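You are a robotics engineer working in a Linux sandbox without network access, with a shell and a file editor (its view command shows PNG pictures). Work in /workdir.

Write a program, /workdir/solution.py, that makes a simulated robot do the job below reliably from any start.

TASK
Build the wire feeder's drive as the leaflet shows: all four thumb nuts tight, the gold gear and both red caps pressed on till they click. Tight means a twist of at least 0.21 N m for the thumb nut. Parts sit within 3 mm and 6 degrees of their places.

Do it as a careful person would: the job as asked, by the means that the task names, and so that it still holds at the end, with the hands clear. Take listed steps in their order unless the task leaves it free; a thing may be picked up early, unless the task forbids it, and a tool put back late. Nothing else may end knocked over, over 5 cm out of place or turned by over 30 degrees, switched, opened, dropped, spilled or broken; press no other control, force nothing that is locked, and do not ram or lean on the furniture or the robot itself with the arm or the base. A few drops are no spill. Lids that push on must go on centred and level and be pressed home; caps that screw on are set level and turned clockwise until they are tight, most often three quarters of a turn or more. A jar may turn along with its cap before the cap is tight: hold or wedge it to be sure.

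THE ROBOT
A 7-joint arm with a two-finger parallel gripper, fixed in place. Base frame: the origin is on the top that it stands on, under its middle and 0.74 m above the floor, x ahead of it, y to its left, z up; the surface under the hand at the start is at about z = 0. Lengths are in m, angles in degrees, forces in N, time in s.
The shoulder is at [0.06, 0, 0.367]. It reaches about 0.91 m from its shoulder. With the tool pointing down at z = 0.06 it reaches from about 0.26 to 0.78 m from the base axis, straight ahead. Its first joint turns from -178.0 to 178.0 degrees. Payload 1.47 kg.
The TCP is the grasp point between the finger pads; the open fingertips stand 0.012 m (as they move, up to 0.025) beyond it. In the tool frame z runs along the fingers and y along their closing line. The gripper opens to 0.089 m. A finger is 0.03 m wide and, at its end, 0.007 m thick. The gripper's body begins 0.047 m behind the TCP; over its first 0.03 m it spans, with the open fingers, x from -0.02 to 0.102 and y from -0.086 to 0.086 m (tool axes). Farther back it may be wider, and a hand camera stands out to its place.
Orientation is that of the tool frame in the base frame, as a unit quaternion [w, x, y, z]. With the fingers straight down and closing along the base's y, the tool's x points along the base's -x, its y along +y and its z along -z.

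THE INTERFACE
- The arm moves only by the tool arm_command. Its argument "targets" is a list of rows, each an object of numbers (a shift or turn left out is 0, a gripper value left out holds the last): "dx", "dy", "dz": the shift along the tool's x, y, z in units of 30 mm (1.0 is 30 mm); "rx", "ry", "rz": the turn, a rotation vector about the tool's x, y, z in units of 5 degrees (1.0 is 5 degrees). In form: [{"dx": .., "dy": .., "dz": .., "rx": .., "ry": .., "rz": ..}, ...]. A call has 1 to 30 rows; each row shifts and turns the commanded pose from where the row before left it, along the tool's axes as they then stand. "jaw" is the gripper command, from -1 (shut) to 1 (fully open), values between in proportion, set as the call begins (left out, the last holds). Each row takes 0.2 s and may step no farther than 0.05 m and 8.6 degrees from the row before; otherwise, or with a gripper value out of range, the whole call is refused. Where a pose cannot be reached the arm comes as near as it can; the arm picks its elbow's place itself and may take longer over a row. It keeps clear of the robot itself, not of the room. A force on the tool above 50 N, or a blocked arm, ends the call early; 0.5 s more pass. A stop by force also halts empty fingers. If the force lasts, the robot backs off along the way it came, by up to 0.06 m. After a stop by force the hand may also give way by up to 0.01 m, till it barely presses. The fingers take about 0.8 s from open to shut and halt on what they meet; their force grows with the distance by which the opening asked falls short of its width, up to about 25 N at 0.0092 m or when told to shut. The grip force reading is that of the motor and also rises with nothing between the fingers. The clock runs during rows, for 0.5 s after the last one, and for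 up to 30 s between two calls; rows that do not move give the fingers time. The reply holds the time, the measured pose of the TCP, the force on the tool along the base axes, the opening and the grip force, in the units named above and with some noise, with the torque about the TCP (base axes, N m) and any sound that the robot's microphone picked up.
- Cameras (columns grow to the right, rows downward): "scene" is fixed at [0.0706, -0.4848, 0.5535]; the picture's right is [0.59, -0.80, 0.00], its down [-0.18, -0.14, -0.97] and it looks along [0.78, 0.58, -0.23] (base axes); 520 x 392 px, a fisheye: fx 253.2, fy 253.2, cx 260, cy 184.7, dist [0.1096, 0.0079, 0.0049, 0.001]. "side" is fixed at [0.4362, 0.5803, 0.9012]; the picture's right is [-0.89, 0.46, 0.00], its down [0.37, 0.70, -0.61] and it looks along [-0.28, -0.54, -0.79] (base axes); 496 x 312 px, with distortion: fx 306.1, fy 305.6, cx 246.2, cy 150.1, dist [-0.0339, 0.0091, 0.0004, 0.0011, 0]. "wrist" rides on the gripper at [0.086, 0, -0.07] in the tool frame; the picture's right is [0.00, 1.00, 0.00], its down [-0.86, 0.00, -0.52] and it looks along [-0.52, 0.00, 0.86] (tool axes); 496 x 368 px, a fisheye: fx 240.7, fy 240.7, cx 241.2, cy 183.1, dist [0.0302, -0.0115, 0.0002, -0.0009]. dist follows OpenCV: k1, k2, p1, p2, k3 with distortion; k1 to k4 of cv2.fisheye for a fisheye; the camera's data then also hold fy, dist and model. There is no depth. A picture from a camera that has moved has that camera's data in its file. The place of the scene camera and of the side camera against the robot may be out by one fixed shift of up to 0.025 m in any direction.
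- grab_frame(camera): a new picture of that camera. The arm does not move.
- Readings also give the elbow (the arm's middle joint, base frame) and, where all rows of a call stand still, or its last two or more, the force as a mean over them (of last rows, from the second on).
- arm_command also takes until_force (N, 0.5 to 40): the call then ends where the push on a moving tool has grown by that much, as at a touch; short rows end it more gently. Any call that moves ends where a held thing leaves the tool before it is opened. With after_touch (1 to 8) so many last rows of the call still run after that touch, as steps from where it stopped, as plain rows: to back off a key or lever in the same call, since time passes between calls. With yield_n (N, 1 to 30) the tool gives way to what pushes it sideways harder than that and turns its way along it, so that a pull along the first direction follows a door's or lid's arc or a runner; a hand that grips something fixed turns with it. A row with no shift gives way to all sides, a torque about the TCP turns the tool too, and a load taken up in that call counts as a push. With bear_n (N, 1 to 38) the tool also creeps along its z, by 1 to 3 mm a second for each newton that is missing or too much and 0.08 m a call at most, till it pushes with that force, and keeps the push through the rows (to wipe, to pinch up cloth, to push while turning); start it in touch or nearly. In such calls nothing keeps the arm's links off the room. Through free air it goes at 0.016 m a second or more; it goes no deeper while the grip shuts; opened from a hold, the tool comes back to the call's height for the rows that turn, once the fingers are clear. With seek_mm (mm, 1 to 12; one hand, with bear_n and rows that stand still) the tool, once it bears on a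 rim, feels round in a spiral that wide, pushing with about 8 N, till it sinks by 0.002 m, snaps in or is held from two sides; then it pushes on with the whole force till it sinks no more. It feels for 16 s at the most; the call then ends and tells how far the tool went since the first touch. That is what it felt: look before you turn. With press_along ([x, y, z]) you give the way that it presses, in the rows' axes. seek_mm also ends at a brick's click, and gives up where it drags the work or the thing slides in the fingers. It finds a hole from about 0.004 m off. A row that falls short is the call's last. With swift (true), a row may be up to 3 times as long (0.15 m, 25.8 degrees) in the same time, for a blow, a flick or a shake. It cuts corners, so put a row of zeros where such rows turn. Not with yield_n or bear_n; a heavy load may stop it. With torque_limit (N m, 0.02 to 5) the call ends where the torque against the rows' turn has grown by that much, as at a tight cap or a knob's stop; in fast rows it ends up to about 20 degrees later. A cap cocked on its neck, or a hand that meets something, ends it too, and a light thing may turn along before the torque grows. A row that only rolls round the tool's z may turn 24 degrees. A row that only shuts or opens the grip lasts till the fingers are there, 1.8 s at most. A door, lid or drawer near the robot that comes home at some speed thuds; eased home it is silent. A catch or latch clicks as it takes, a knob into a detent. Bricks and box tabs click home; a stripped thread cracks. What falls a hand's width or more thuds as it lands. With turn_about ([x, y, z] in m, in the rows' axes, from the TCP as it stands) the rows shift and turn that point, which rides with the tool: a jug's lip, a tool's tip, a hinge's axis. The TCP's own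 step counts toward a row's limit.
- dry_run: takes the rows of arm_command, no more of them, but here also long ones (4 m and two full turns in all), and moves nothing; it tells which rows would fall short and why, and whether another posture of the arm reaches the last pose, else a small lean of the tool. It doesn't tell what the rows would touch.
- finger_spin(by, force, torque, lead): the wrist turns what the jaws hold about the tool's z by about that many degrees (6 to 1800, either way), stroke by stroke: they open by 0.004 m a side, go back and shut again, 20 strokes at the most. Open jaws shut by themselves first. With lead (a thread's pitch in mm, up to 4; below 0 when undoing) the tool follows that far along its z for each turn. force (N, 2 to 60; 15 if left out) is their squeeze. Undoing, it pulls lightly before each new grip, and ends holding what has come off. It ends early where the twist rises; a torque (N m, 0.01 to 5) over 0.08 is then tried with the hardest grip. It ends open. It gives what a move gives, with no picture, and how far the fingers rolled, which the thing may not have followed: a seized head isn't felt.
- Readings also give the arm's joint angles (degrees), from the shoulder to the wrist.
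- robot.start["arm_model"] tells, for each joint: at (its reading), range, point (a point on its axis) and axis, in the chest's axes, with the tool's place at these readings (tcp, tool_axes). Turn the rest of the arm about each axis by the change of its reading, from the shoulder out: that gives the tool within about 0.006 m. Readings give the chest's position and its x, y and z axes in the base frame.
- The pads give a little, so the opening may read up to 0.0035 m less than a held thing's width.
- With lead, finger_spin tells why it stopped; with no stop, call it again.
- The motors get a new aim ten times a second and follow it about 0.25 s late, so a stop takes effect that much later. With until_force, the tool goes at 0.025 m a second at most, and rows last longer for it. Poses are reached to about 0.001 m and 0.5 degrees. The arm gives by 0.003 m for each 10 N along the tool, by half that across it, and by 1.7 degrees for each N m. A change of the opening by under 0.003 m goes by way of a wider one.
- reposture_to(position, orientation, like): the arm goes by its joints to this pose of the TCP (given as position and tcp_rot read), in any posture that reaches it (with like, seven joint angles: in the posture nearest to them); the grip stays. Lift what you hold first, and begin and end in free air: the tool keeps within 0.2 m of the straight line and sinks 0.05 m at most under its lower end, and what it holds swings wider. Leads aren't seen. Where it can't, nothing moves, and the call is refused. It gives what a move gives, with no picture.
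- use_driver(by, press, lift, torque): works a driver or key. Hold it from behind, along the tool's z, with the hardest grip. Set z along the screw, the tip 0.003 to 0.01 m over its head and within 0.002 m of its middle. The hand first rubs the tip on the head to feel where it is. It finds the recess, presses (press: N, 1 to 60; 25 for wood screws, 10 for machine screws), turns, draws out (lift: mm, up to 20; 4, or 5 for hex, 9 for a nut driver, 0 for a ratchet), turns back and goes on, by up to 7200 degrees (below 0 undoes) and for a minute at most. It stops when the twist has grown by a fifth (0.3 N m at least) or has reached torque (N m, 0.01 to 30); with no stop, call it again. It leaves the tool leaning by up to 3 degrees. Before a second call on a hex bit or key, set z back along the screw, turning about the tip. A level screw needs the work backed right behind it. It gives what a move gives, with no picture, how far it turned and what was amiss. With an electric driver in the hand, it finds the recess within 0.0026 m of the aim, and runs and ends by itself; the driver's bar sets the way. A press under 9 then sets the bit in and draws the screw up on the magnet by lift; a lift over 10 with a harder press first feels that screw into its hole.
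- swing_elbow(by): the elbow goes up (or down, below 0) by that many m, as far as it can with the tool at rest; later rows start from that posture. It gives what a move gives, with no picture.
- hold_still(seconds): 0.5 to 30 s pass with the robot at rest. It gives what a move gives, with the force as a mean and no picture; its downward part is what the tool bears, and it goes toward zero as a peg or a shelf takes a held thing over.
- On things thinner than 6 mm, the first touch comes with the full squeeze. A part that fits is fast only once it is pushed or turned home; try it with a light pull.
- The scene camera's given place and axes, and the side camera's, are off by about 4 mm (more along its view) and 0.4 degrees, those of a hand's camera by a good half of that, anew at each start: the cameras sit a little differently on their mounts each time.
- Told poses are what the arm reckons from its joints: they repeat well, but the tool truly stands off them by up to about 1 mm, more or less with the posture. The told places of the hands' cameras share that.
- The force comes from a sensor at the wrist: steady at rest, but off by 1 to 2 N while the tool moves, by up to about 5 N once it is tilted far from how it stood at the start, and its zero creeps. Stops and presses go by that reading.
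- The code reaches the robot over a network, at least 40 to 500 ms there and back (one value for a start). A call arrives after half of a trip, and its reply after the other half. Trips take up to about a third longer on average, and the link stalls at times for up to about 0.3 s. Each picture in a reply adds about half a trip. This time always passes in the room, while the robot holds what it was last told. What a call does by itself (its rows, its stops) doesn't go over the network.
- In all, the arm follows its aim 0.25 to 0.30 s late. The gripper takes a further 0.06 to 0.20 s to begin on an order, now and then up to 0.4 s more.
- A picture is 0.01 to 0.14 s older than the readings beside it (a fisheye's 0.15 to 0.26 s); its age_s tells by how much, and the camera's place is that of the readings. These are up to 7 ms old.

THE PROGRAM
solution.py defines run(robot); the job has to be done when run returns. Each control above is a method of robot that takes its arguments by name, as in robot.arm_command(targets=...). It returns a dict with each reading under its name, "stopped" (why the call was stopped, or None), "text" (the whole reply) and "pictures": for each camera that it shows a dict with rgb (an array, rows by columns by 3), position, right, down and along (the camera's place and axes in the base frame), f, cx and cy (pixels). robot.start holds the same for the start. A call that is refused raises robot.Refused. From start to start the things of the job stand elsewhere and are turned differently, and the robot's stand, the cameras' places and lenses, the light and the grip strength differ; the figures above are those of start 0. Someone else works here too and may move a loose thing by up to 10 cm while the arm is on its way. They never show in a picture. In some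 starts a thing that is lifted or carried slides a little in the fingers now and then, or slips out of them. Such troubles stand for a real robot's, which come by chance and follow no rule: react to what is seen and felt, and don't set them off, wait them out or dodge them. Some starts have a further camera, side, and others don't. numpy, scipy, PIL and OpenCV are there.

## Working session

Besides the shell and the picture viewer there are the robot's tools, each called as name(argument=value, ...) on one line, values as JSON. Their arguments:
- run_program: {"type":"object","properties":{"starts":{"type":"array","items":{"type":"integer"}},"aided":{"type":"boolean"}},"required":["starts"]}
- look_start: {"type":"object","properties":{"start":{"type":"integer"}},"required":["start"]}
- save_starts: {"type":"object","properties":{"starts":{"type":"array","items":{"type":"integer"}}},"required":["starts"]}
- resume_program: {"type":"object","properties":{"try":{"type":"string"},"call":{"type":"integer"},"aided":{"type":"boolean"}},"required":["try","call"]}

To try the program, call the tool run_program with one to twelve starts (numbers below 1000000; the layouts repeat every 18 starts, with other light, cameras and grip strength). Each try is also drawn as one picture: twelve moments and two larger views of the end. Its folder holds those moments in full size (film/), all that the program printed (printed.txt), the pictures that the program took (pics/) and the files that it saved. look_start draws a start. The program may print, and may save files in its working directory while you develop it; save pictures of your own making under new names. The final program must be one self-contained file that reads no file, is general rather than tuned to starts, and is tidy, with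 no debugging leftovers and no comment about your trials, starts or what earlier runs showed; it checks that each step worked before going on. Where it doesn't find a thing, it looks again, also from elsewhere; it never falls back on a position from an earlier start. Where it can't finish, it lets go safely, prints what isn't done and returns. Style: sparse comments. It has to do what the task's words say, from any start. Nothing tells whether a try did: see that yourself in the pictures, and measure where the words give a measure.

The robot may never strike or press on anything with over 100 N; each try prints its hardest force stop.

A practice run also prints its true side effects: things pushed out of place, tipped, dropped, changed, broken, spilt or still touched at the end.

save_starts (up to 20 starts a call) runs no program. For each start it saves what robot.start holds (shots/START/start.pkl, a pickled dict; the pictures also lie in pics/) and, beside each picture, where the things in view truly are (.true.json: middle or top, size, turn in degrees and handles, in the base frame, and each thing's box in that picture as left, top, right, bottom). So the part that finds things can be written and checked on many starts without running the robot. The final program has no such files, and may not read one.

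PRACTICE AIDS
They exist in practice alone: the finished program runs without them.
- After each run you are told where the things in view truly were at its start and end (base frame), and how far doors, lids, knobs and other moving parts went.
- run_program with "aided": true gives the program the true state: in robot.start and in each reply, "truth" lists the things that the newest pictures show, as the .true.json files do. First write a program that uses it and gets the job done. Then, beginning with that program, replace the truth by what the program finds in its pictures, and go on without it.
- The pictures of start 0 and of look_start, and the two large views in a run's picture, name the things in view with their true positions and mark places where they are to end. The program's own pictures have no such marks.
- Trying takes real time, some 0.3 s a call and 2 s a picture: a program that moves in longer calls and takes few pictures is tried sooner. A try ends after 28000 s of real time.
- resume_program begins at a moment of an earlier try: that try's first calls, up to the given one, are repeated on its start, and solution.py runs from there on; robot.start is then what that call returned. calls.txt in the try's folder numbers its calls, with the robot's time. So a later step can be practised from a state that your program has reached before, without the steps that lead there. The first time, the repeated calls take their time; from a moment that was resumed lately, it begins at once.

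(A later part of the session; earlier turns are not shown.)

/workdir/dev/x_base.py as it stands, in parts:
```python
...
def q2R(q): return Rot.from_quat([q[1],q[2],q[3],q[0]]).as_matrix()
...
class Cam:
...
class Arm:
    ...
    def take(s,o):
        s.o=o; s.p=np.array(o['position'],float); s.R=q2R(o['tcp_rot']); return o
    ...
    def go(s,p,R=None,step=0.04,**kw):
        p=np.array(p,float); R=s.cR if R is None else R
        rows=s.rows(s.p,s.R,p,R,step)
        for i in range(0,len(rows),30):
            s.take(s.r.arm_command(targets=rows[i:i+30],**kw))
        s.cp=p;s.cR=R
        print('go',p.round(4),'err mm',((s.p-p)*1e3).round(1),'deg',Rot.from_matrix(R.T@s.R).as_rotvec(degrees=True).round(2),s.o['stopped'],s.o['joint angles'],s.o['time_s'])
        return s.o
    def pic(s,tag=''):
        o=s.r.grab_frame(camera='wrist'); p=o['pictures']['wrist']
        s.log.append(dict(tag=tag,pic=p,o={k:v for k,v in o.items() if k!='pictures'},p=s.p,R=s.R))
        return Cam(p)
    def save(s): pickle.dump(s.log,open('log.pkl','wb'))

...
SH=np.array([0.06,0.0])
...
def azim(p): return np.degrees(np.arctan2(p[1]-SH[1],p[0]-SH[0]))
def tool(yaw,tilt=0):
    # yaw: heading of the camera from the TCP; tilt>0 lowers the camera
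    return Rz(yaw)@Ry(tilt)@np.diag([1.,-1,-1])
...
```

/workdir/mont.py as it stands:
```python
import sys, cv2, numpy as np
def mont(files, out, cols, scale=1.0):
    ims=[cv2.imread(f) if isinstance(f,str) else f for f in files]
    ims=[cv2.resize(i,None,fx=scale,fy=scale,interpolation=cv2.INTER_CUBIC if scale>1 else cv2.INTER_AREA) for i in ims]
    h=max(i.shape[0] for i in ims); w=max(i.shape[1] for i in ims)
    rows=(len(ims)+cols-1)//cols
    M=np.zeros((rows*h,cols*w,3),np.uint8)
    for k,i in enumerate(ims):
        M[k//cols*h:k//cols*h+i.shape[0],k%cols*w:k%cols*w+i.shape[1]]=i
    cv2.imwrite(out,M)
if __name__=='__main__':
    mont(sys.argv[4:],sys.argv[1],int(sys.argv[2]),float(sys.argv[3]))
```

```bash
cd /workdir; cut -c1-170 runs/004*/printed.txt | head -40
```

```text
tr [0.33 0.   0.25] err mm [-0.1 -0.3 -0.5] deg [-0.11  0.23  0.  ] None [1.1, -36.0, -1.2, 162.0, -1.0, 53.8, 0.7] 5.0
tr [0.263 0.017 0.16 ] err mm [-0.5 -0.8 -0.7] deg [0.   0.11 0.11] None [3.9, -39.8, 1.3, 181.3, 1.3, 38.4, 4.0] 6.7
tr [0.263 0.017 0.16 ] err mm [-0.3 -0.3 -1.1] deg [-0.02  0.26 -0.  ] None [11.9, -40.0, -12.2, 181.1, -12.4, 38.8, -47.8] 9.4
tr [0.263 0.017 0.16 ] err mm [-0.2 -0.3 -0.6] deg [-0.14  0.21 -0.1 ] None [20.3, -41.5, -25.6, 180.3, -25.5, 41.0, -99.8] 12.2
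tr [0.263 0.017 0.16 ] err mm [-0.5  0.  -0.4] deg [-0.11 -0.11  0.11] None [6.3, -39.5, -2.5, 181.0, -2.6, 38.6, 6.5] 16.3
tr [0.263 0.017 0.16 ] err mm [-0.6 -0.1 -0.9] deg [-0.06 -0.1   0.  ] None [1.8, -39.5, 4.8, 181.1, 5.0, 38.5, 61.6] 19.0
tr [0.263 0.017 0.16 ] err mm [-0.3 -0.6 -1.1] deg [ 0.06 -0.1  -0.26] None [-6.6, -40.5, 18.5, 180.8, 19.0, 39.6, 112.7] 21.7
tr [0.2671 0.0311 0.115 ] err mm [ 0.1 -0.  -0.6] deg [ 0.11  0.04 -0.03] None [-6.9, -20.7, 25.9, 180.3, 26.0, 20.4, 128.0] 23.2
tr [0.253 0.037 0.115] err mm [ 0.  -0.1 -1.2] deg [ 0.08 -0.08 -0.16] None [36.1, -26.5, -44.6, 181.2, -46.4, 25.6, 127.9] 26.2
tr [0.2389 0.0311 0.115 ] err mm [-0.5 -0.  -0.6] deg [ 0.11 -0.04  0.03] None [50.8, -51.0, -74.5, 180.9, -75.2, 50.6, 96.9] 29.1
tr [0.233 0.017 0.115] err mm [ 2.   4.1 -0.9] deg [ 0.11 -0.11 15.17] None [51.1, -77.4, -87.6, 180.9, -87.6, 77.3, 67.2] 31.4
tr [0.2389 0.0029 0.115 ] err mm [-2.1  3.3 -0.9] deg [ 0.11  0.04 15.09] None [46.3, -78.0, -88.0, 180.8, -88.1, 77.9, 17.2] 33.7
tr [ 0.253 -0.003  0.115] err mm [-4.2  0.2 -1.2] deg [ 0.08  0.08 14.95] None [48.7, -78.4, -88.8, 178.1, -88.3, 78.4, -28.2] 36.0
tr [0.2671 0.0029 0.115 ] err mm [-2.6 -4.5 -1. ] deg [ 0.04  0.11 15.1 ] None [55.0, -78.8, -89.4, 174.6, -88.2, 78.9, -70.4] 38.3
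[0.2644, -0.0015, 0.114] [-0.001, 0.501, 0.866, 0.0]
[0.2644, -0.0016, 0.114] [-0.001, 0.501, 0.866, 0.0]
[0.2644, -0.0015, 0.114] [-0.001, 0.501, 0.866, 0.0]
tr [0.2671 0.0029 0.15  ] err mm [-3.1 -3.6 -0.6] deg [-0.15 -0.06 15.1 ] None [53.3, -82.3, -77.4, 174.8, -76.8, 83.4, -71.8] 42.2
tr [0.056 0.298 0.15 ] err mm [80.7 41.1 -1.1] deg [ 0.48  0.33 15.03] None [164.2, -71.3, -87.4, 146.5, -77.1, 76.3, -81.3] 45.0
tr [0.0909 0.3338 0.06  ] err mm [88.8 30.6 -0.6] deg [ 2.14  0.05 14.93] None [170.3, -72.9, -105.2, 142.4, -99.7, 68.9, -77.0] 46.4
tr [0.0918 0.2631 0.06  ] err mm [70.3 32.7 -0.8] deg [ 1.98 -0.13 14.88] None [165.7, -73.1, -103.2, 147.6, -90.3, 76.6, 10.5] 49.5
tr [0.0211 0.2622 0.06  ] err mm [72.5 51.1 -0.9] deg [ 2.04  0.   15.05] None [168.7, -79.7, -104.4, 147.4, -88.4, 71.8, 102.7] 52.6
tr [0.0202 0.3329 0.06  ] err mm [90.1 40.7 -1.9] deg [0.58 0.56 3.62] None [163.6, -115.8, -99.7, 144.4, -112.5, 97.9, 175.1] 55.5
tr [0.0202 0.3329 0.15  ] err mm [ 92.9  40.1 -68.5] deg [0.65 0.52 3.1 ] None [164.5, -114.9, -95.4, 145.0, -108.6, 99.7, 175.3] 56.4
tr [0.067 0.405 0.15 ] err mm [ 85.6  11.  -69.3] deg [-2.09  1.26 70.82] None [175.2, -102.7, -92.6, 132.0, -101.1, 94.3, -26.4] 62.6
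tr [0.103  0.4397 0.06  ] err mm [ 79.9 -37.7 -47.7] deg [ 6.61  3.99 69.72] None [174.8, -99.1, -103.3, 129.0, -107.3, 88.4, -28.2] 64.0
tr [0.1017 0.369  0.06  ] err mm [ 30.4   8.7 -63.7] deg [10.36  2.92 69.91] None [174.9, -100.6, -106.5, 130.8, -102.5, 85.6, 64.0] 67.1
tr [0.031  0.3703 0.06  ] err mm [ 77.5  69.1 -61.6] deg [12.16 -1.29 69.4 ] None [175.3, -115.3, -102.9, 127.2, -113.5, 86.1, 150.4] 70.2
tr [0.0323 0.441  0.06  ] err mm [ 89.6   6.8 -61.8] deg [ 0.3  -1.06  5.83] None [175.6, -116.0, -102.2, 126.6, -116.5, 87.3, 175.3] 71.8
tr [0.0323 0.441  0.15  ] err mm [  95.7    5.3 -112.2] deg [ 0.13 -0.87  5.74] None [175.4, -115.5, -96.5, 128.9, -112.5, 92.2, 175.4] 72.9
tr [0.246 0.405 0.15 ] err mm [  91.6  -15.5 -117.4] deg [-0.81  1.25  5.63] None [164.7, -88.7, -103.8, 117.3, -93.8, 76.5, -92.6] 79.5
tr [0.2929 0.4224 0.06  ] err mm [ 60.4 -29.2 -39.1] deg [0.69 7.   5.6 ] stopped in row 3: the force on the tool passed its limit at 50 N (the readings are from after th
tr [0.2634 0.3581 0.06  ] err mm [ 54.  -25.4 -32.6] deg [7.57 0.29 4.62] None [162.7, -86.3, -104.7, 120.7, -87.8, 83.8, -2.9] 83.6
tr [0.1991 0.3876 0.06  ] err mm [ 57.1 -19.3 -26.8] deg [ 1.   -7.09  5.74] None [164.3, -90.5, -104.0, 121.1, -82.4, 78.5, 88.7] 86.7
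tr [0.2286 0.4519 0.06  ] err mm [ 65.7 -23.3 -32.1] deg [-6.48 -0.35  6.34] None [175.4, -72.3, -117.1, 115.8, -75.0, 50.9, 175.5] 90.0
tr [0.2286 0.4519 0.15  ] err mm [ 74.5 -19.6 -33.2] deg [-6.15 -0.3   6.64] None [170.8, -64.0, -107.4, 117.9, -64.0, 56.5, 172.1] 91.4
tr [0.23  0.327 0.15 ] err mm [ 61.5 -19.  -28.4] deg [0.08 6.98 5.79] None [148.4, -81.5, -92.6, 134.7, -78.7, 82.5, -90.1] 99.0
tr [0.2777 0.3421 0.06  ] err mm [ 47.1 -27.4 -21. ] deg [1.47 8.62 5.74] stopped in row 4: the force on the tool passed its limit at 50 N (the readings are from after th
tr [0.2451 0.2793 0.06  ] err mm [ 41.4 -23.3 -13.2] deg [ 9.34 -0.33  4.71] None [148.1, -82.2, -103.7, 136.0, -85.5, 83.5, 0.0] 103.5
tr [0.1823 0.3119 0.06  ] err mm [ 45.4 -16.8  -6.1] deg [ 0.16 -8.46  6.  ] None [150.9, -84.0, -104.6, 136.8, -79.6, 75.6, 92.1] 106.6
```

```bash
cd /workdir; cat > dev/t2.py <<'E'
import sys; sys.path.insert(0,'dev')
from x_base import *
sys.path.insert(0,'.')
from mont import mont
L=pickle.load(open('runs/004_start0/log.pkl','rb'))
mont([L[i]['pic']['rgb'][:,:,::-1] for i in [1,3,7,10]],'pics/a.png',2,2)
E
python3 dev/t2.py
```

```text
(no output)
```

View /workdir/pics/a.png

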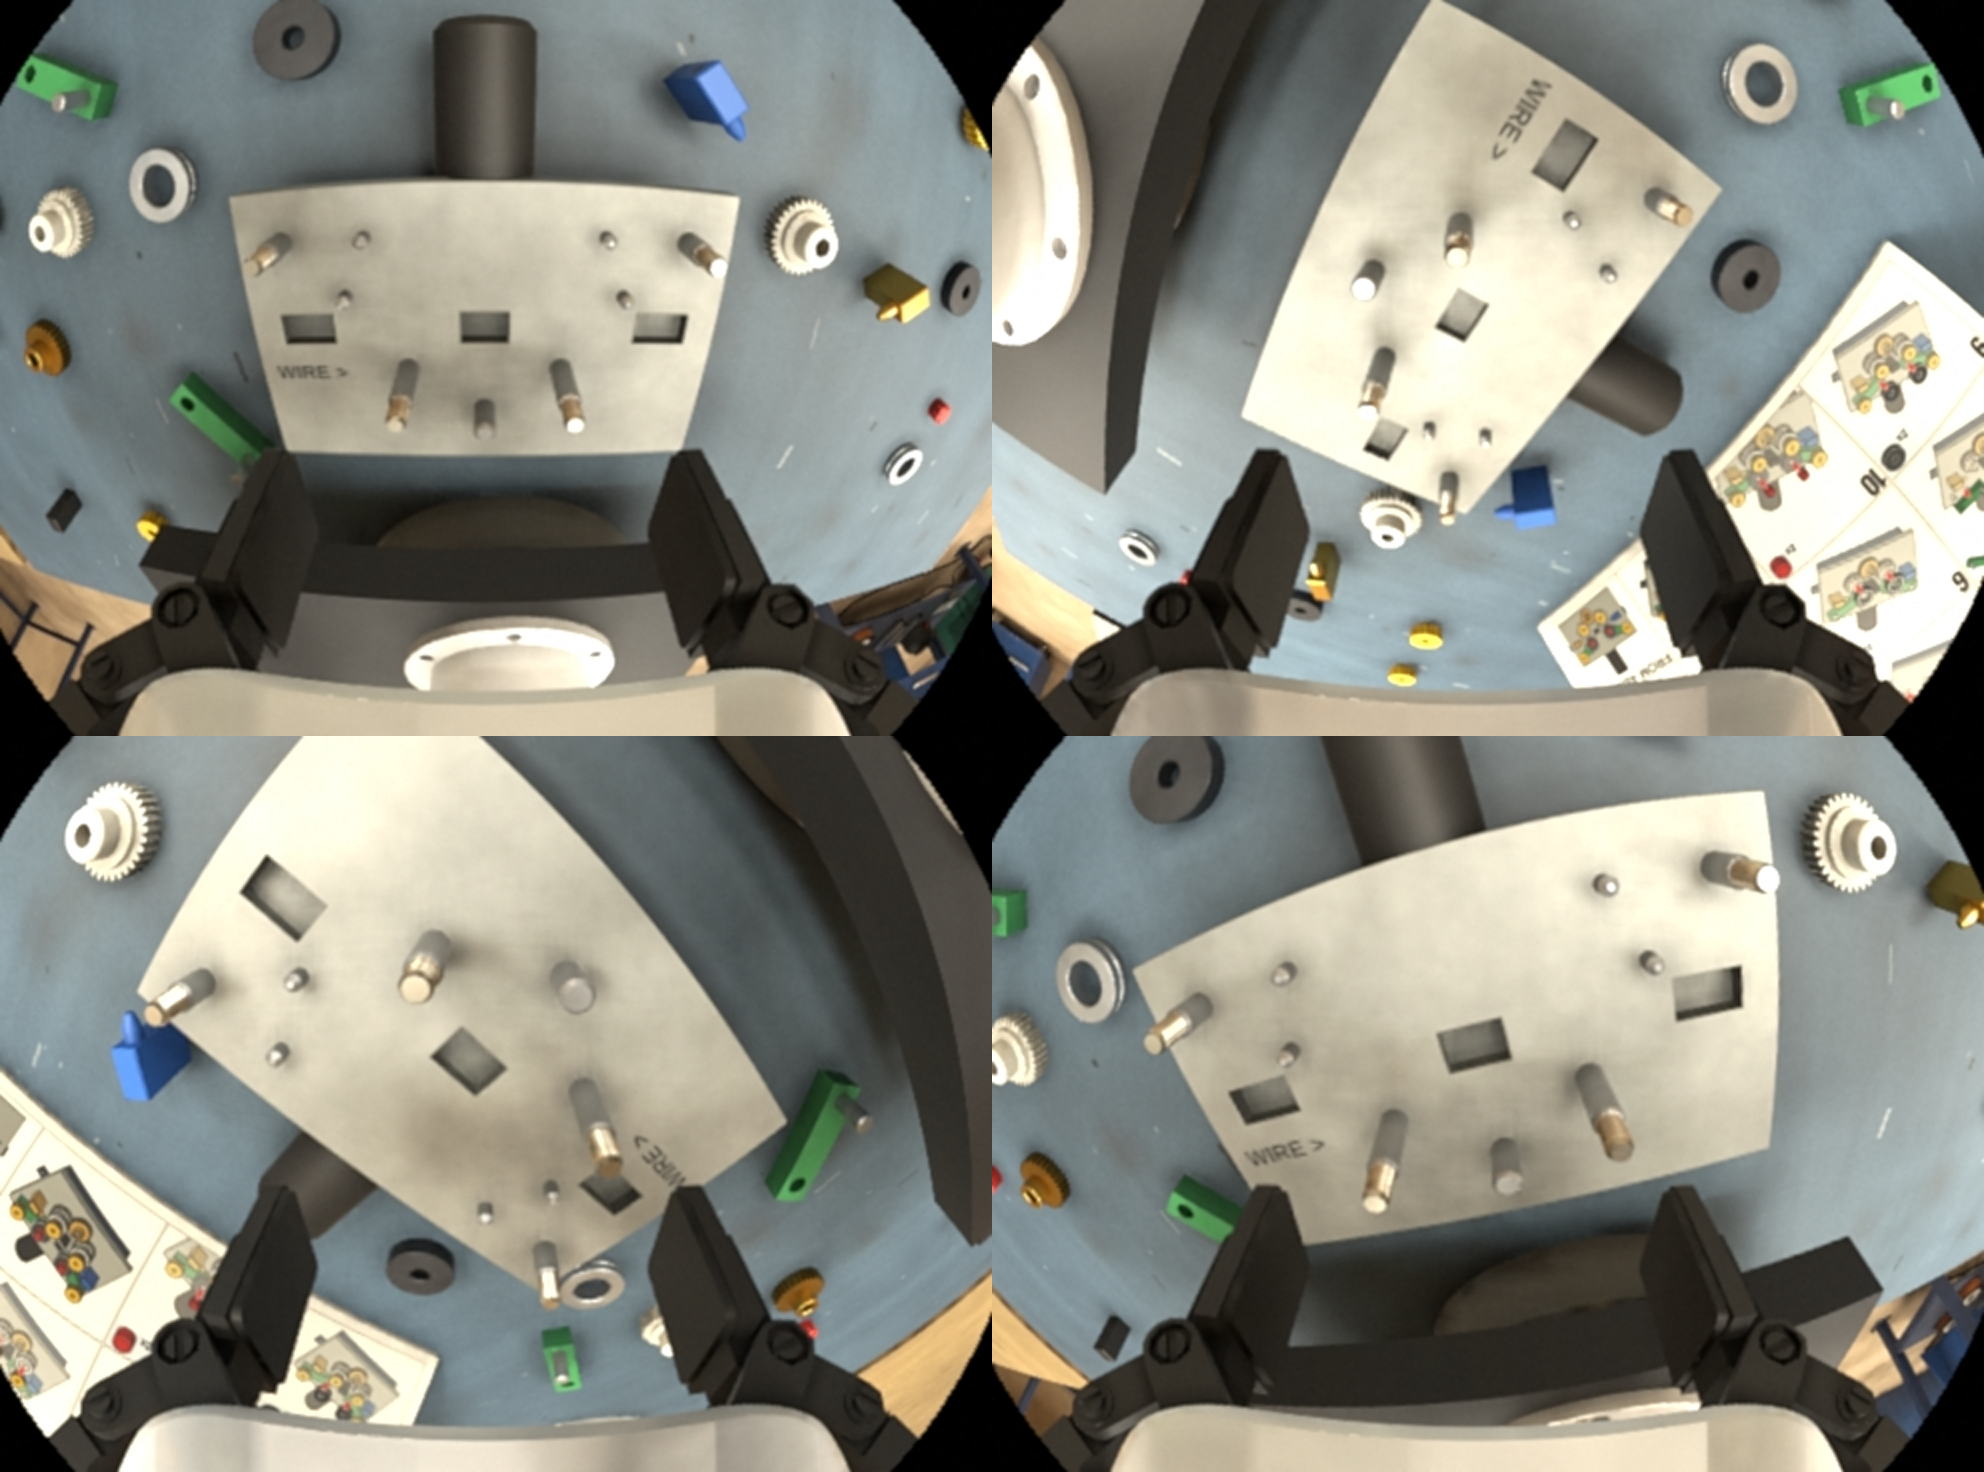

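```bash
cd /workdir; cat > dev/kin.py <<'E'
import numpy as np
from scipy.spatial.transform import Rotation as Rot
def Rz(a):
    c,s=np.cos(np.radians(a)),np.sin(np.radians(a)); return np.array([[c,-s,0],[s,c,0],[0,0,1.]])
def Ry(a):
    c,s=np.cos(np.radians(a)),np.sin(np.radians(a)); return np.array([[c,0,s],[0,1.,0],[-s,0,c]])
def wrap(a): return (a+180)%360-180
SHOULDER=np.array([0.06,0,0.367])
UPPER=np.array([0.0525,0,0.293]); FORE=np.array([-0.0775,0,0.3425]); HAND=np.array([-0.076,0,0.2468])
LIMITS=np.array([[-175,175],[-116,118],[-175,175],[-3,181],[-175,175],[-95,178],[-175,175.]])
def fk(q):
    R=Rz(q[0])@Ry(q[1])@Rz(q[2]); e=SHOULDER+R@UPPER
    R=R@Ry(q[3]); w=e+R@FORE
    R=R@Rz(q[4])@Ry(q[5]); p=w+R@HAND
    return p,R@Rz(q[6]+180),e,w
def atan(y,x): return np.degrees(np.arctan2(y,x))
def ik(p,R,step=5):
    out=[]
    a,b=np.linalg.norm(UPPER),np.linalg.norm(FORE)
    for q7 in np.arange(-170,171,step):
        R6=R@Rz(-q7-180); w=p-R6@HAND-SHOULDER
        c=(w@w-a*a-b*b)/(2*a*b)
        if abs(c)>=1: continue
        q4=np.degrees(np.arccos(c))+atan(UPPER[0],UPPER[2])-atan(FORE[0],FORE[2])
        v=Ry(-q4)@UPPER+FORE; u=R6.T@w
        s=-u[1]/v[0]
        if abs(s)>=1: continue
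        for q5 in (np.degrees(np.arcsin(s)),wrap(180-np.degrees(np.arcsin(s)))):
            t=Rz(-q5)@v
            q6=wrap(atan(t[0],t[2])-atan(u[0],u[2]))
            R3=R6@Ry(-q6)@Rz(-q5)@Ry(-q4)
            q1,q2,q3=atan(R3[1,2],R3[0,2]),np.degrees(np.arccos(R3[2,2])),atan(R3[2,1],-R3[2,0])
            out+=[[q1,q2,q3,q4,q5,q6,q7],[wrap(q1+180),-q2,wrap(q3+180),q4,q5,q6,q7]]
    out=np.array(out).reshape(-1,7)
    return out[((out>LIMITS[:,0])&(out<LIMITS[:,1])).all(1)]
E
cat > dev/t1.py <<'E'
import sys; sys.path.insert(0,'dev')
from x_base import *
from kin import *
np.set_printoptions(suppress=True,precision=4,linewidth=200)
for s in range(18):
    d=pickle.load(open(f'shots/{s}/start.pkl','rb'))
    p,R,e,w=fk(d['arm_model']['at'])
    cam=Cam(d['pictures']['wrist']); Rt=q2R(d['tcp_rot'])
    print(s,(p-d['position'])*1e3,Rot.from_matrix(R.T@Rt).as_rotvec(degrees=True),d['arm_model']['point'][0],(R.T@(cam.p-d['position']))*1e3,Rot.from_matrix(R.T@cam.R).as_euler('ZXY',degrees=True))
print(ik(np.array([0.215,0,0.06]),tool(0),10).round())
E
python3 dev/t1.py
```

```text
0 [-0.2073 -0.0053 -0.1616] [-0.0121  0.0089 -0.075 ] [0.06, 0.0, 0.0] [ 84.6887   0.4436 -70.9132] [ 89.9536 -31.0629  -0.0306]
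1 [0.2384 0.1017 0.0132] [ 0.0217 -0.0085 -0.0326] [0.06, 0.0, 0.0] [ 84.8108   0.3787 -70.7872] [ 90.0358 -31.2238   0.0342]
2 [0.05   0.2491 0.1293] [-0.0442 -0.0086  0.0064] [0.06, 0.0, 0.0] [ 84.9107  -0.5034 -70.8879] [ 90.0006 -31.1316  -0.0589]
3 [-0.1923  0.0424  0.0958] [ 0.03   -0.0645  0.0679] [0.06, 0.0, 0.0] [ 87.1379  -0.7342 -70.3766] [ 90.0152 -31.2015   0.0523]
4 [ 0.0551 -0.125  -0.0387] [ 0.0199  0.0202 -0.002 ] [0.06, 0.0, 0.0] [ 84.6757  -0.209  -70.73  ] [ 90.0325 -31.1775   0.0999]
5 [ 0.0353 -0.1186 -0.0541] [-0.0218 -0.0083 -0.0673] [0.06, 0.0, 0.0] [ 86.0098   0.444  -70.5878] [ 89.9048 -31.1749  -0.0331]
6 [0.1831 0.0874 0.0984] [ 0.0464  0.0362 -0.0447] [0.06, 0.0, 0.0] [ 85.9557  -0.5797 -71.1537] [ 89.9651 -31.1535  -0.0325]
7 [-0.0958 -0.072  -0.0887] [-0.0437  0.0315  0.0144] [0.06, 0.0, 0.0] [ 86.461    0.2678 -70.9477] [ 89.8564 -31.1534  -0.0567]
8 [ 0.1278  0.0538 -0.0493] [ 0.009   0.0202 -0.0194] [0.06, 0.0, 0.0] [ 85.6752   0.6821 -70.8301] [ 89.9436 -31.1312   0.011 ]
9 [0.0556 0.1521 0.003 ] [-0.032  -0.0145 -0.016 ] [0.06, 0.0, 0.0] [ 84.9181   0.5368 -70.6788] [ 89.9619 -31.1119  -0.0543]
10 [-0.1869  0.0743 -0.1201] [-0.0373  0.0539  0.0098] [0.06, 0.0, 0.0] [ 86.6749  -0.1898 -70.7086] [ 90.013  -31.158    0.0217]
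11 [-0.1057 -0.2335 -0.0463] [ 0.0346  0.0103 -0.0771] [0.06, 0.0, 0.0] [ 85.187    0.5985 -70.7149] [ 89.861  -31.1745  -0.0651]
12 [0.1387 0.0477 0.0844] [-0.0154  0.0327  0.0217] [0.06, 0.0, 0.0] [ 85.0596  -0.2868 -70.9485] [ 89.8935 -31.1934  -0.0739]
13 [ 0.0881 -0.0507 -0.2084] [-0.0033 -0.0318  0.0112] [0.06, 0.0, 0.0] [ 84.8982  -0.6286 -70.6216] [ 90.1028 -31.1864   0.0784]
14 [0.0769 0.0686 0.0657] [ 0.0347 -0.0247 -0.0138] [0.06, 0.0, 0.0] [ 85.6304  -0.5776 -70.9635] [ 90.0667 -31.1426   0.114 ]
15 [ 0.1551 -0.0558  0.0143] [-0.017  -0.005   0.0637] [0.06, 0.0, 0.0] [ 85.0065   0.3036 -70.6927] [ 90.0436 -31.061    0.1025]
16 [-0.0378  0.1768 -0.0223] [-0.0113  0.016  -0.011 ] [0.06, 0.0, 0.0] [ 84.9803   0.2698 -70.5238] [ 90.0593 -31.1737   0.0489]
17 [ 0.0345 -0.1535  0.1231] [-0.0233 -0.0229  0.022 ] [0.06, 0.0, 0.0] [ 85.7286  -0.6959 -70.7654] [ 89.9947 -31.1665   0.0345]
[[   0.   13.    3.  161.  173.   -6. -170.]
 [   0.   13.    6.  161.  166.   -6. -160.]
 [   1.   13.    9.  162.  159.   -5. -150.]
 [   1.   13.   11.  163.  152.   -5. -140.]
 [   2.   12.   13.  164.  145.   -5. -130.]
 [   4.   11.   14.  166.  138.   -4. -120.]
 [   7.   11.   14.  168.  131.   -3. -110.]
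 [-173.  -11. -166.  168.  131.   -3. -110.]
 [  12.   10.   11.  169.  123.   -2. -100.]
 [-168.  -10. -169.  169.  123.   -2. -100.]
 [  25.    8.    1.  172.  116.   -0.  -90.]
 [ -74.   84.   70.  174.   71.  -82.  -80.]
 [ 106.  -84. -110.  174.   71.  -82.  -80.]
 [  54.    8.  -25.  174.  109.    4.  -80.]
 [-126.   -8.  155.  174.  109.    4.  -80.]
 [ -65.   55.   74.  176.   76.  -54.  -70.]
 [ 115.  -55. -106.  176.   76.  -54.  -70.]
 [  94.   14.  -61.  176.  104.   13.  -70.]
 [ -86.  -14.  119.  176.  104.   13.  -70.]
 [ -57.   31.   74.  178.   77.  -31.  -60.]
 [ 123.  -31. -106.  178.   77.  -31.  -60.]
 [ 117.   34.  -74.  178.  103.   33.  -60.]
 [ -63.  -34.  106.  178.  103.   33.  -60.]
 [ -52.   19.   72.  181.   70.  -20.  -50.]
 [ 128.  -19. -108.  181.   70.  -20.  -50.]
 [ 131.   62.  -71.  181.  110.   62.  -50.]
 [ -49.  -62.  109.  181.  110.   62.  -50.]
 [  52.   19.  -72.  181.  -70.  -20.   50.]
 [-128.  -19.  108.  181.  -70.  -20.   50.]
 [-131.   62.   71.  181. -110.   62.   50.]
 [  49.  -62. -109.  181. -110.   62.   50.]
 [  57.   31.  -74.  178.  -77.  -31.   60.]
 [-123.  -31.  106.  178.  -77.  -31.   60.]
 [-117.   34.   74.  178. -103.   33.   60.]
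 [  63.  -34. -106.  178. -103.   33.   60.]
 [  65.   55.  -74.  176.  -76.  -54.   70.]
 [-115.  -55.  106.  176.  -76.  -54.   70.]
 [ -94.   14.   61.  176. -104.   13.   70.]
 [  86.  -14. -119.  176. -104.   13.   70.]
 [  74.   84.  -70.  174.  -71.  -82.   80.]
 [-106.  -84.  110.  174.  -71.  -82.   80.]
 [ -54.    8.   25.  174. -109.    4.   80.]
 [ 126.   -8. -155.  174. -109.    4.   80.]
 [ -25.    8.   -1.  172. -116.   -0.   90.]
 [ -12.   10.  -11.  169. -123.   -2.  100.]
 [ 168.  -10.  169.  169. -123.   -2.  100.]
 [  -7.   11.  -14.  168. -131.   -3.  110.]
 [ 173.  -11.  166.  168. -131.   -3.  110.]
 [  -4.   11.  -14.  166. -138.   -4.  120.]
 [  -2.   12.  -13.  164. -145.   -5.  130.]
 [  -1.   13.  -11.  163. -152.   -5.  140.]
 [  -1.   13.   -9.  162. -159.   -5.  150.]
 [  -0.   13.   -6.  161. -166.   -6.  160.]
 [  -0.   13.   -3.  161. -173.   -6.  170.]]
```

```bash
cd /workdir; cat > dev/x_arm.py <<'E'

def jac_min(q):
    p,R,_,_=fk(q); J=[]
    for i in range(7):
        d=np.array(q,float); d[i]+=0.5
        p2,R2,_,_=fk(d); J.append(np.r_[(p2-p)/0.2,Rot.from_matrix(R2@R.T).as_rotvec()]/np.radians(0.5))
    return np.linalg.svd(np.array(J),compute_uv=False)[-1]
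def posture(p,R):
    Q=ik(np.array(p,float),R)
    if not len(Q): return None
    m=np.minimum(Q-LIMITS[:,0],LIMITS[:,1]-Q)
    cost=(np.maximum(0,1-m/[40,30,40,15,35,30,50])**2).sum(1)*10+(wrap(Q[:,0]-azim(p))/40)**2+(Q[:,2]/40)**2+(Q[:,4]/150)**2
    return Q[cost.argmin()]
def fly(s,p,R):
    p=np.array(p,float); q=posture(p,R)
    x,y,z,w=Rot.from_matrix(R).as_quat()
    t0=time.time(); ts=s.o['time_s']
    s.take(s.r.reposture_to(position=p.tolist(),orientation=[w,x,y,z],like=q.tolist()))
    s.cp=p;s.cR=R
    print('fly',p.round(4),'err mm',((s.p-p)*1e3).round(1),'deg',Rot.from_matrix(R.T@s.R).as_rotvec(degrees=True).round(2),s.o['stopped'],s.o['joint angles'],q.round(),round(s.o['time_s']-ts,1),round(time.time()-t0,1))
Arm.fly=fly
E
cat dev/x_base.py dev/kin.py dev/x_arm.py > solution.py; cat >> solution.py <<'E'
def run(robot):
    np.set_printoptions(suppress=True,linewidth=200)
    a=Arm(robot)
    t0=time.time()
    T=robot.start['truth']
    c=np.array([0.253,0.017,0])
    a.fly([0.33,0,0.25],tool(0))
    print(a.o['text'])
    a.fly([0.215,0.017,0.15],tool(0))
    for i in range(3): a.go([0.215,0.017,0.15],tool(0))
    for i in range(3): a.go([0.215,0.017,0.11],tool(0))
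    a.pic('plate')
    for yaw in (45,90,-45,-90):
        a.fly([0.215,0.017,0.15],tool(yaw))
        for i in range(2): a.go([0.215,0.017,0.11],tool(yaw))
        a.pic('plate')
        a.go([0.215,0.017,0.15],tool(yaw))
    seen=set()
    for t in sorted(T,key=lambda t:-azim(t['centre'])):
        if t['name'] in seen: continue
        p=np.array(t['centre'])
        if np.linalg.norm(p[:2]-SH)<0.28: continue
        seen.add(t['name']); p[2]=0
        az=azim(p)
        for rel in [120,0,-120]:
            yaw=az+rel
            P=p+[0,0,0.062]-Rz(yaw)@[0.05,0,0]
            try:
                a.fly(P+[0,0,0.08],tool(yaw,15))
            except robot.Refused as e:
                print('refused',e); continue
            a.go(P); a.pic(t['name']); a.log[-1]['t']=t
            a.go(P+[0,0,0.08])
    a.save()
    print(time.time()-t0)
E
```

```text
(no output)
```

run_program(starts=[0], aided=true)

```text
start 0: the program crashed; ended at 12 s after 10 calls; force stops 0; side effects: none; picture: runs/005_start0/film.png
truly, at the start (base frame, m): inlet guide middle [0.357, -0.084, 0.02], turned -138.0 degrees; middle guide middle [0.067, 0.405, 0.02], turned -7.0 degrees; outlet guide middle [0.272, -0.227, 0.02], turned -57.0 degrees; roll gear middle [0.316, 0.267, 0.014], turned 176.0 degrees; grooved roll middle [0.326, 0.182, 0.006], turned 101.0 degrees; pressure arm middle [0.397, 0.245, 0.019], turned -121.0 degrees; pressure roll middle [0.386, 0.099, 0.006], turned 180.0 degrees; roll gear middle [0.298, -0.155, 0.014], turned 121.0 degrees; grooved roll middle [0.116, -0.352, 0.006], turned 38.0 degrees; pressure arm middle [0.173, 0.183, 0.019], turned -142.0 degrees; pressure roll middle [0.28, -0.326, 0.006], turned 127.0 degrees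; drive gear middle [0.23, 0.327, 0.012], turned 43.0 degrees; roll cap middle [0.246, 0.405, 0.008], turned -13.0 degrees; thumb nut middle [0.334, 0.353, 0.009], turned 176.0 degrees; thumb nut middle [0.056, 0.298, 0.009], turned 131.0 degrees; roll cap middle [0.172, -0.365, 0.008], turned -9.0 degrees
truly, at the end (base frame, m): inlet guide middle [0.357, -0.084, 0.02], turned -138.0 degrees; middle guide middle [0.067, 0.405, 0.02], turned -7.0 degrees; outlet guide middle [0.272, -0.227, 0.02], turned -57.0 degrees; roll gear middle [0.316, 0.267, 0.014], turned 176.0 degrees; grooved roll middle [0.326, 0.182, 0.006], turned 101.0 degrees; pressure arm middle [0.397, 0.245, 0.019], turned -121.0 degrees; pressure roll middle [0.386, 0.099, 0.006], turned 180.0 degrees; roll gear middle [0.298, -0.155, 0.014], turned 121.0 degrees; grooved roll middle [0.116, -0.352, 0.006], turned 38.0 degrees; pressure arm middle [0.173, 0.183, 0.019], turned -142.0 degrees; pressure roll middle [0.28, -0.326, 0.006], turned 127.0 degrees; drive gear middle [0.23, 0.327, 0.012], turned 43.0 degrees; roll cap middle [0.246, 0.405, 0.008], turned -13.0 degrees; thumb nut middle [0.334, 0.353, 0.009], turned 176.0 degrees; thumb nut middle [0.056, 0.298, 0.009], turned 131.0 degrees; roll cap middle [0.172, -0.365, 0.008], turned -9.0 degrees
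fly [0.33 0.   0.25] err mm [-0.1  0.2 -0.1] deg [-0.34  0.    0.  ] None [0.0, -35.8, 0.2, 161.8, -0.2, 54.0, 0.3] [  0. -36.   0. 162.   0.  54.   0.] 3.4 1.2
time_s: 3.4
position: [0.3299, 0.0002, 0.2499]
tcp_rot: [0.003, 1.0, 0.0, 0.0]
force: [0.5, 0.3, -0.6]
wrist_torque: [-0.04, 0.07, 0.0]
finger_gap: 0.0888
gripper_force: 0.1
joint angles: [0.0, -35.8, 0.2, 161.8, -0.2, 54.0, 0.3]
elbow: [-0.0691, -0.0, 0.6351]
chest position: [0.0001, -0.0, 0.3671]
chest axes: [[1.0, 0.0, 0.0], [0.0, 1.0, 0.0], [0.0, 0.0, 1.0]]
fly [0.215 0.017 0.15 ] err mm [-0.2  0.4  0. ] deg [-0.11  0.23 -0.11] None [79.2, -23.8, -55.6, 165.8, 142.8, -33.8, -121.9] [  78.  -22.  -55.  165.  145.  -33. -125.] 3.8 1.4
go [0.215 0.017 0.15 ] err mm [ 0.3 -0.1  0.1] deg [ 0.34 -0.11 -0.11] None [79.5, -24.2, -57.2, 165.4, 142.8, -34.0, -123.1] 8.0
go [0.215 0.017 0.15 ] err mm [ 0.1 -0.3 -0.1] deg [-0.34 -0.23  0.34] None [80.0, -23.2, -56.9, 165.2, 143.3, -33.9, -122.3] 8.8
go [0.215 0.017 0.15 ] err mm [-0.2  0.4  0. ] deg [-0.11  0.23 -0.11] None [79.2, -23.8, -55.8, 165.7, 142.7, -33.8, -122.1] 9.6
go [0.215 0.017 0.11 ] err mm [ 0.1 -0.6  0.1] deg [ 0.23 -0.11 -0.11] None [99.3, -12.8, -78.7, 165.7, 143.2, -20.8, -124.1] 10.6
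go [0.215 0.017 0.11 ] err mm [ 0.1 -0.4  0.3] deg [ 0.23 -0.11 -0.11] None [99.1, -12.9, -78.4, 165.7, 143.2, -20.8, -124.1] 11.4
go [0.215 0.017 0.11 ] err mm [-0.9  0.3 -0.6] deg [-0.11  0.23  0.34] None [99.9, -11.8, -78.0, 165.9, 143.8, -20.1, -123.2] 12.2
Traceback (most recent call last):
  File "solution.py", line 182, in run
    a.fly([0.215,0.017,0.15],tool(yaw))
    ~~~~~^^^^^^^^^^^^^^^^^^^^^^^^^^^^^^
  File "solution.py", line 165, in fly
    s.take(s.r.reposture_to(position=p.tolist(),orientation=[w,x,y,z],like=q.tolist()))
           ~~~~~~~~~~~~~~~~^^^^^^^^^^^^^^^^^^^^^^^^^^^^^^^^^^^^^^^^^^^^^^^^^^^^^^^^^^^
Refused: it found no way there; nothing moved
```

```bash
cd /workdir; cut -c1-200 runs/005*/printed.txt | head -48; grep refused runs/005*/printed.txt
```

```text
fly [0.33 0.   0.25] err mm [-0.1  0.2 -0.1] deg [-0.34  0.    0.  ] None [0.0, -35.8, 0.2, 161.8, -0.2, 54.0, 0.3] [  0. -36.   0. 162.   0.  54.   0.] 3.4 1.2
time_s: 3.4
position: [0.3299, 0.0002, 0.2499]
tcp_rot: [0.003, 1.0, 0.0, 0.0]
force: [0.5, 0.3, -0.6]
wrist_torque: [-0.04, 0.07, 0.0]
finger_gap: 0.0888
gripper_force: 0.1
joint angles: [0.0, -35.8, 0.2, 161.8, -0.2, 54.0, 0.3]
elbow: [-0.0691, -0.0, 0.6351]
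chest position: [0.0001, -0.0, 0.3671]
chest axes: [[1.0, 0.0, 0.0], [0.0, 1.0, 0.0], [0.0, 0.0, 1.0]]
fly [0.215 0.017 0.15 ] err mm [-0.2  0.4  0. ] deg [-0.11  0.23 -0.11] None [79.2, -23.8, -55.6, 165.8, 142.8, -33.8, -121.9] [  78.  -22.  -55.  165.  145.  -33. -125.] 3.8 1.4
go [0.215 0.017 0.15 ] err mm [ 0.3 -0.1  0.1] deg [ 0.34 -0.11 -0.11] None [79.5, -24.2, -57.2, 165.4, 142.8, -34.0, -123.1] 8.0
go [0.215 0.017 0.15 ] err mm [ 0.1 -0.3 -0.1] deg [-0.34 -0.23  0.34] None [80.0, -23.2, -56.9, 165.2, 143.3, -33.9, -122.3] 8.8
go [0.215 0.017 0.15 ] err mm [-0.2  0.4  0. ] deg [-0.11  0.23 -0.11] None [79.2, -23.8, -55.8, 165.7, 142.7, -33.8, -122.1] 9.6
go [0.215 0.017 0.11 ] err mm [ 0.1 -0.6  0.1] deg [ 0.23 -0.11 -0.11] None [99.3, -12.8, -78.7, 165.7, 143.2, -20.8, -124.1] 10.6
go [0.215 0.017 0.11 ] err mm [ 0.1 -0.4  0.3] deg [ 0.23 -0.11 -0.11] None [99.1, -12.9, -78.4, 165.7, 143.2, -20.8, -124.1] 11.4
go [0.215 0.017 0.11 ] err mm [-0.9  0.3 -0.6] deg [-0.11  0.23  0.34] None [99.9, -11.8, -78.0, 165.9, 143.8, -20.1, -123.2] 12.2
Traceback (most recent call last):
  File "solution.py", line 182, in run
    a.fly([0.215,0.017,0.15],tool(yaw))
    ~~~~~^^^^^^^^^^^^^^^^^^^^^^^^^^^^^^
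  File "solution.py", line 165, in fly
    s.take(s.r.reposture_to(position=p.tolist(),orientation=[w,x,y,z],like=q.tolist()))
           ~~~~~~~~~~~~~~~~^^^^^^^^^^^^^^^^^^^^^^^^^^^^^^^^^^^^^^^^^^^^^^^^^^^^^^^^^^^
Refused: it found no way there; nothing moved
```

```bash
cd /workdir; cat dev/x_base.py dev/kin.py dev/x_arm.py > solution.py; cat >> solution.py <<'E'
def run(robot):
    np.set_printoptions(suppress=True,linewidth=200)
    a=Arm(robot)
    t0=time.time()
    import io,contextlib
    buf=io.StringIO()
    with contextlib.redirect_stdout(buf):
        a.go([*a.p[:2],0.42],a.R)
        s=1 if azim(a.p)<0 else -1
        for az in [-90,-45,0,45,90][::s]:
            a.fly(np.r_[SH,0.41]+Rz(az)@[0.40,0,0],tool(az,-28)); a.pic('survey')
    a.save(); open('out.txt','w').write(buf.getvalue())
    print(time.time()-t0)
E
```

```text
(no output)
```

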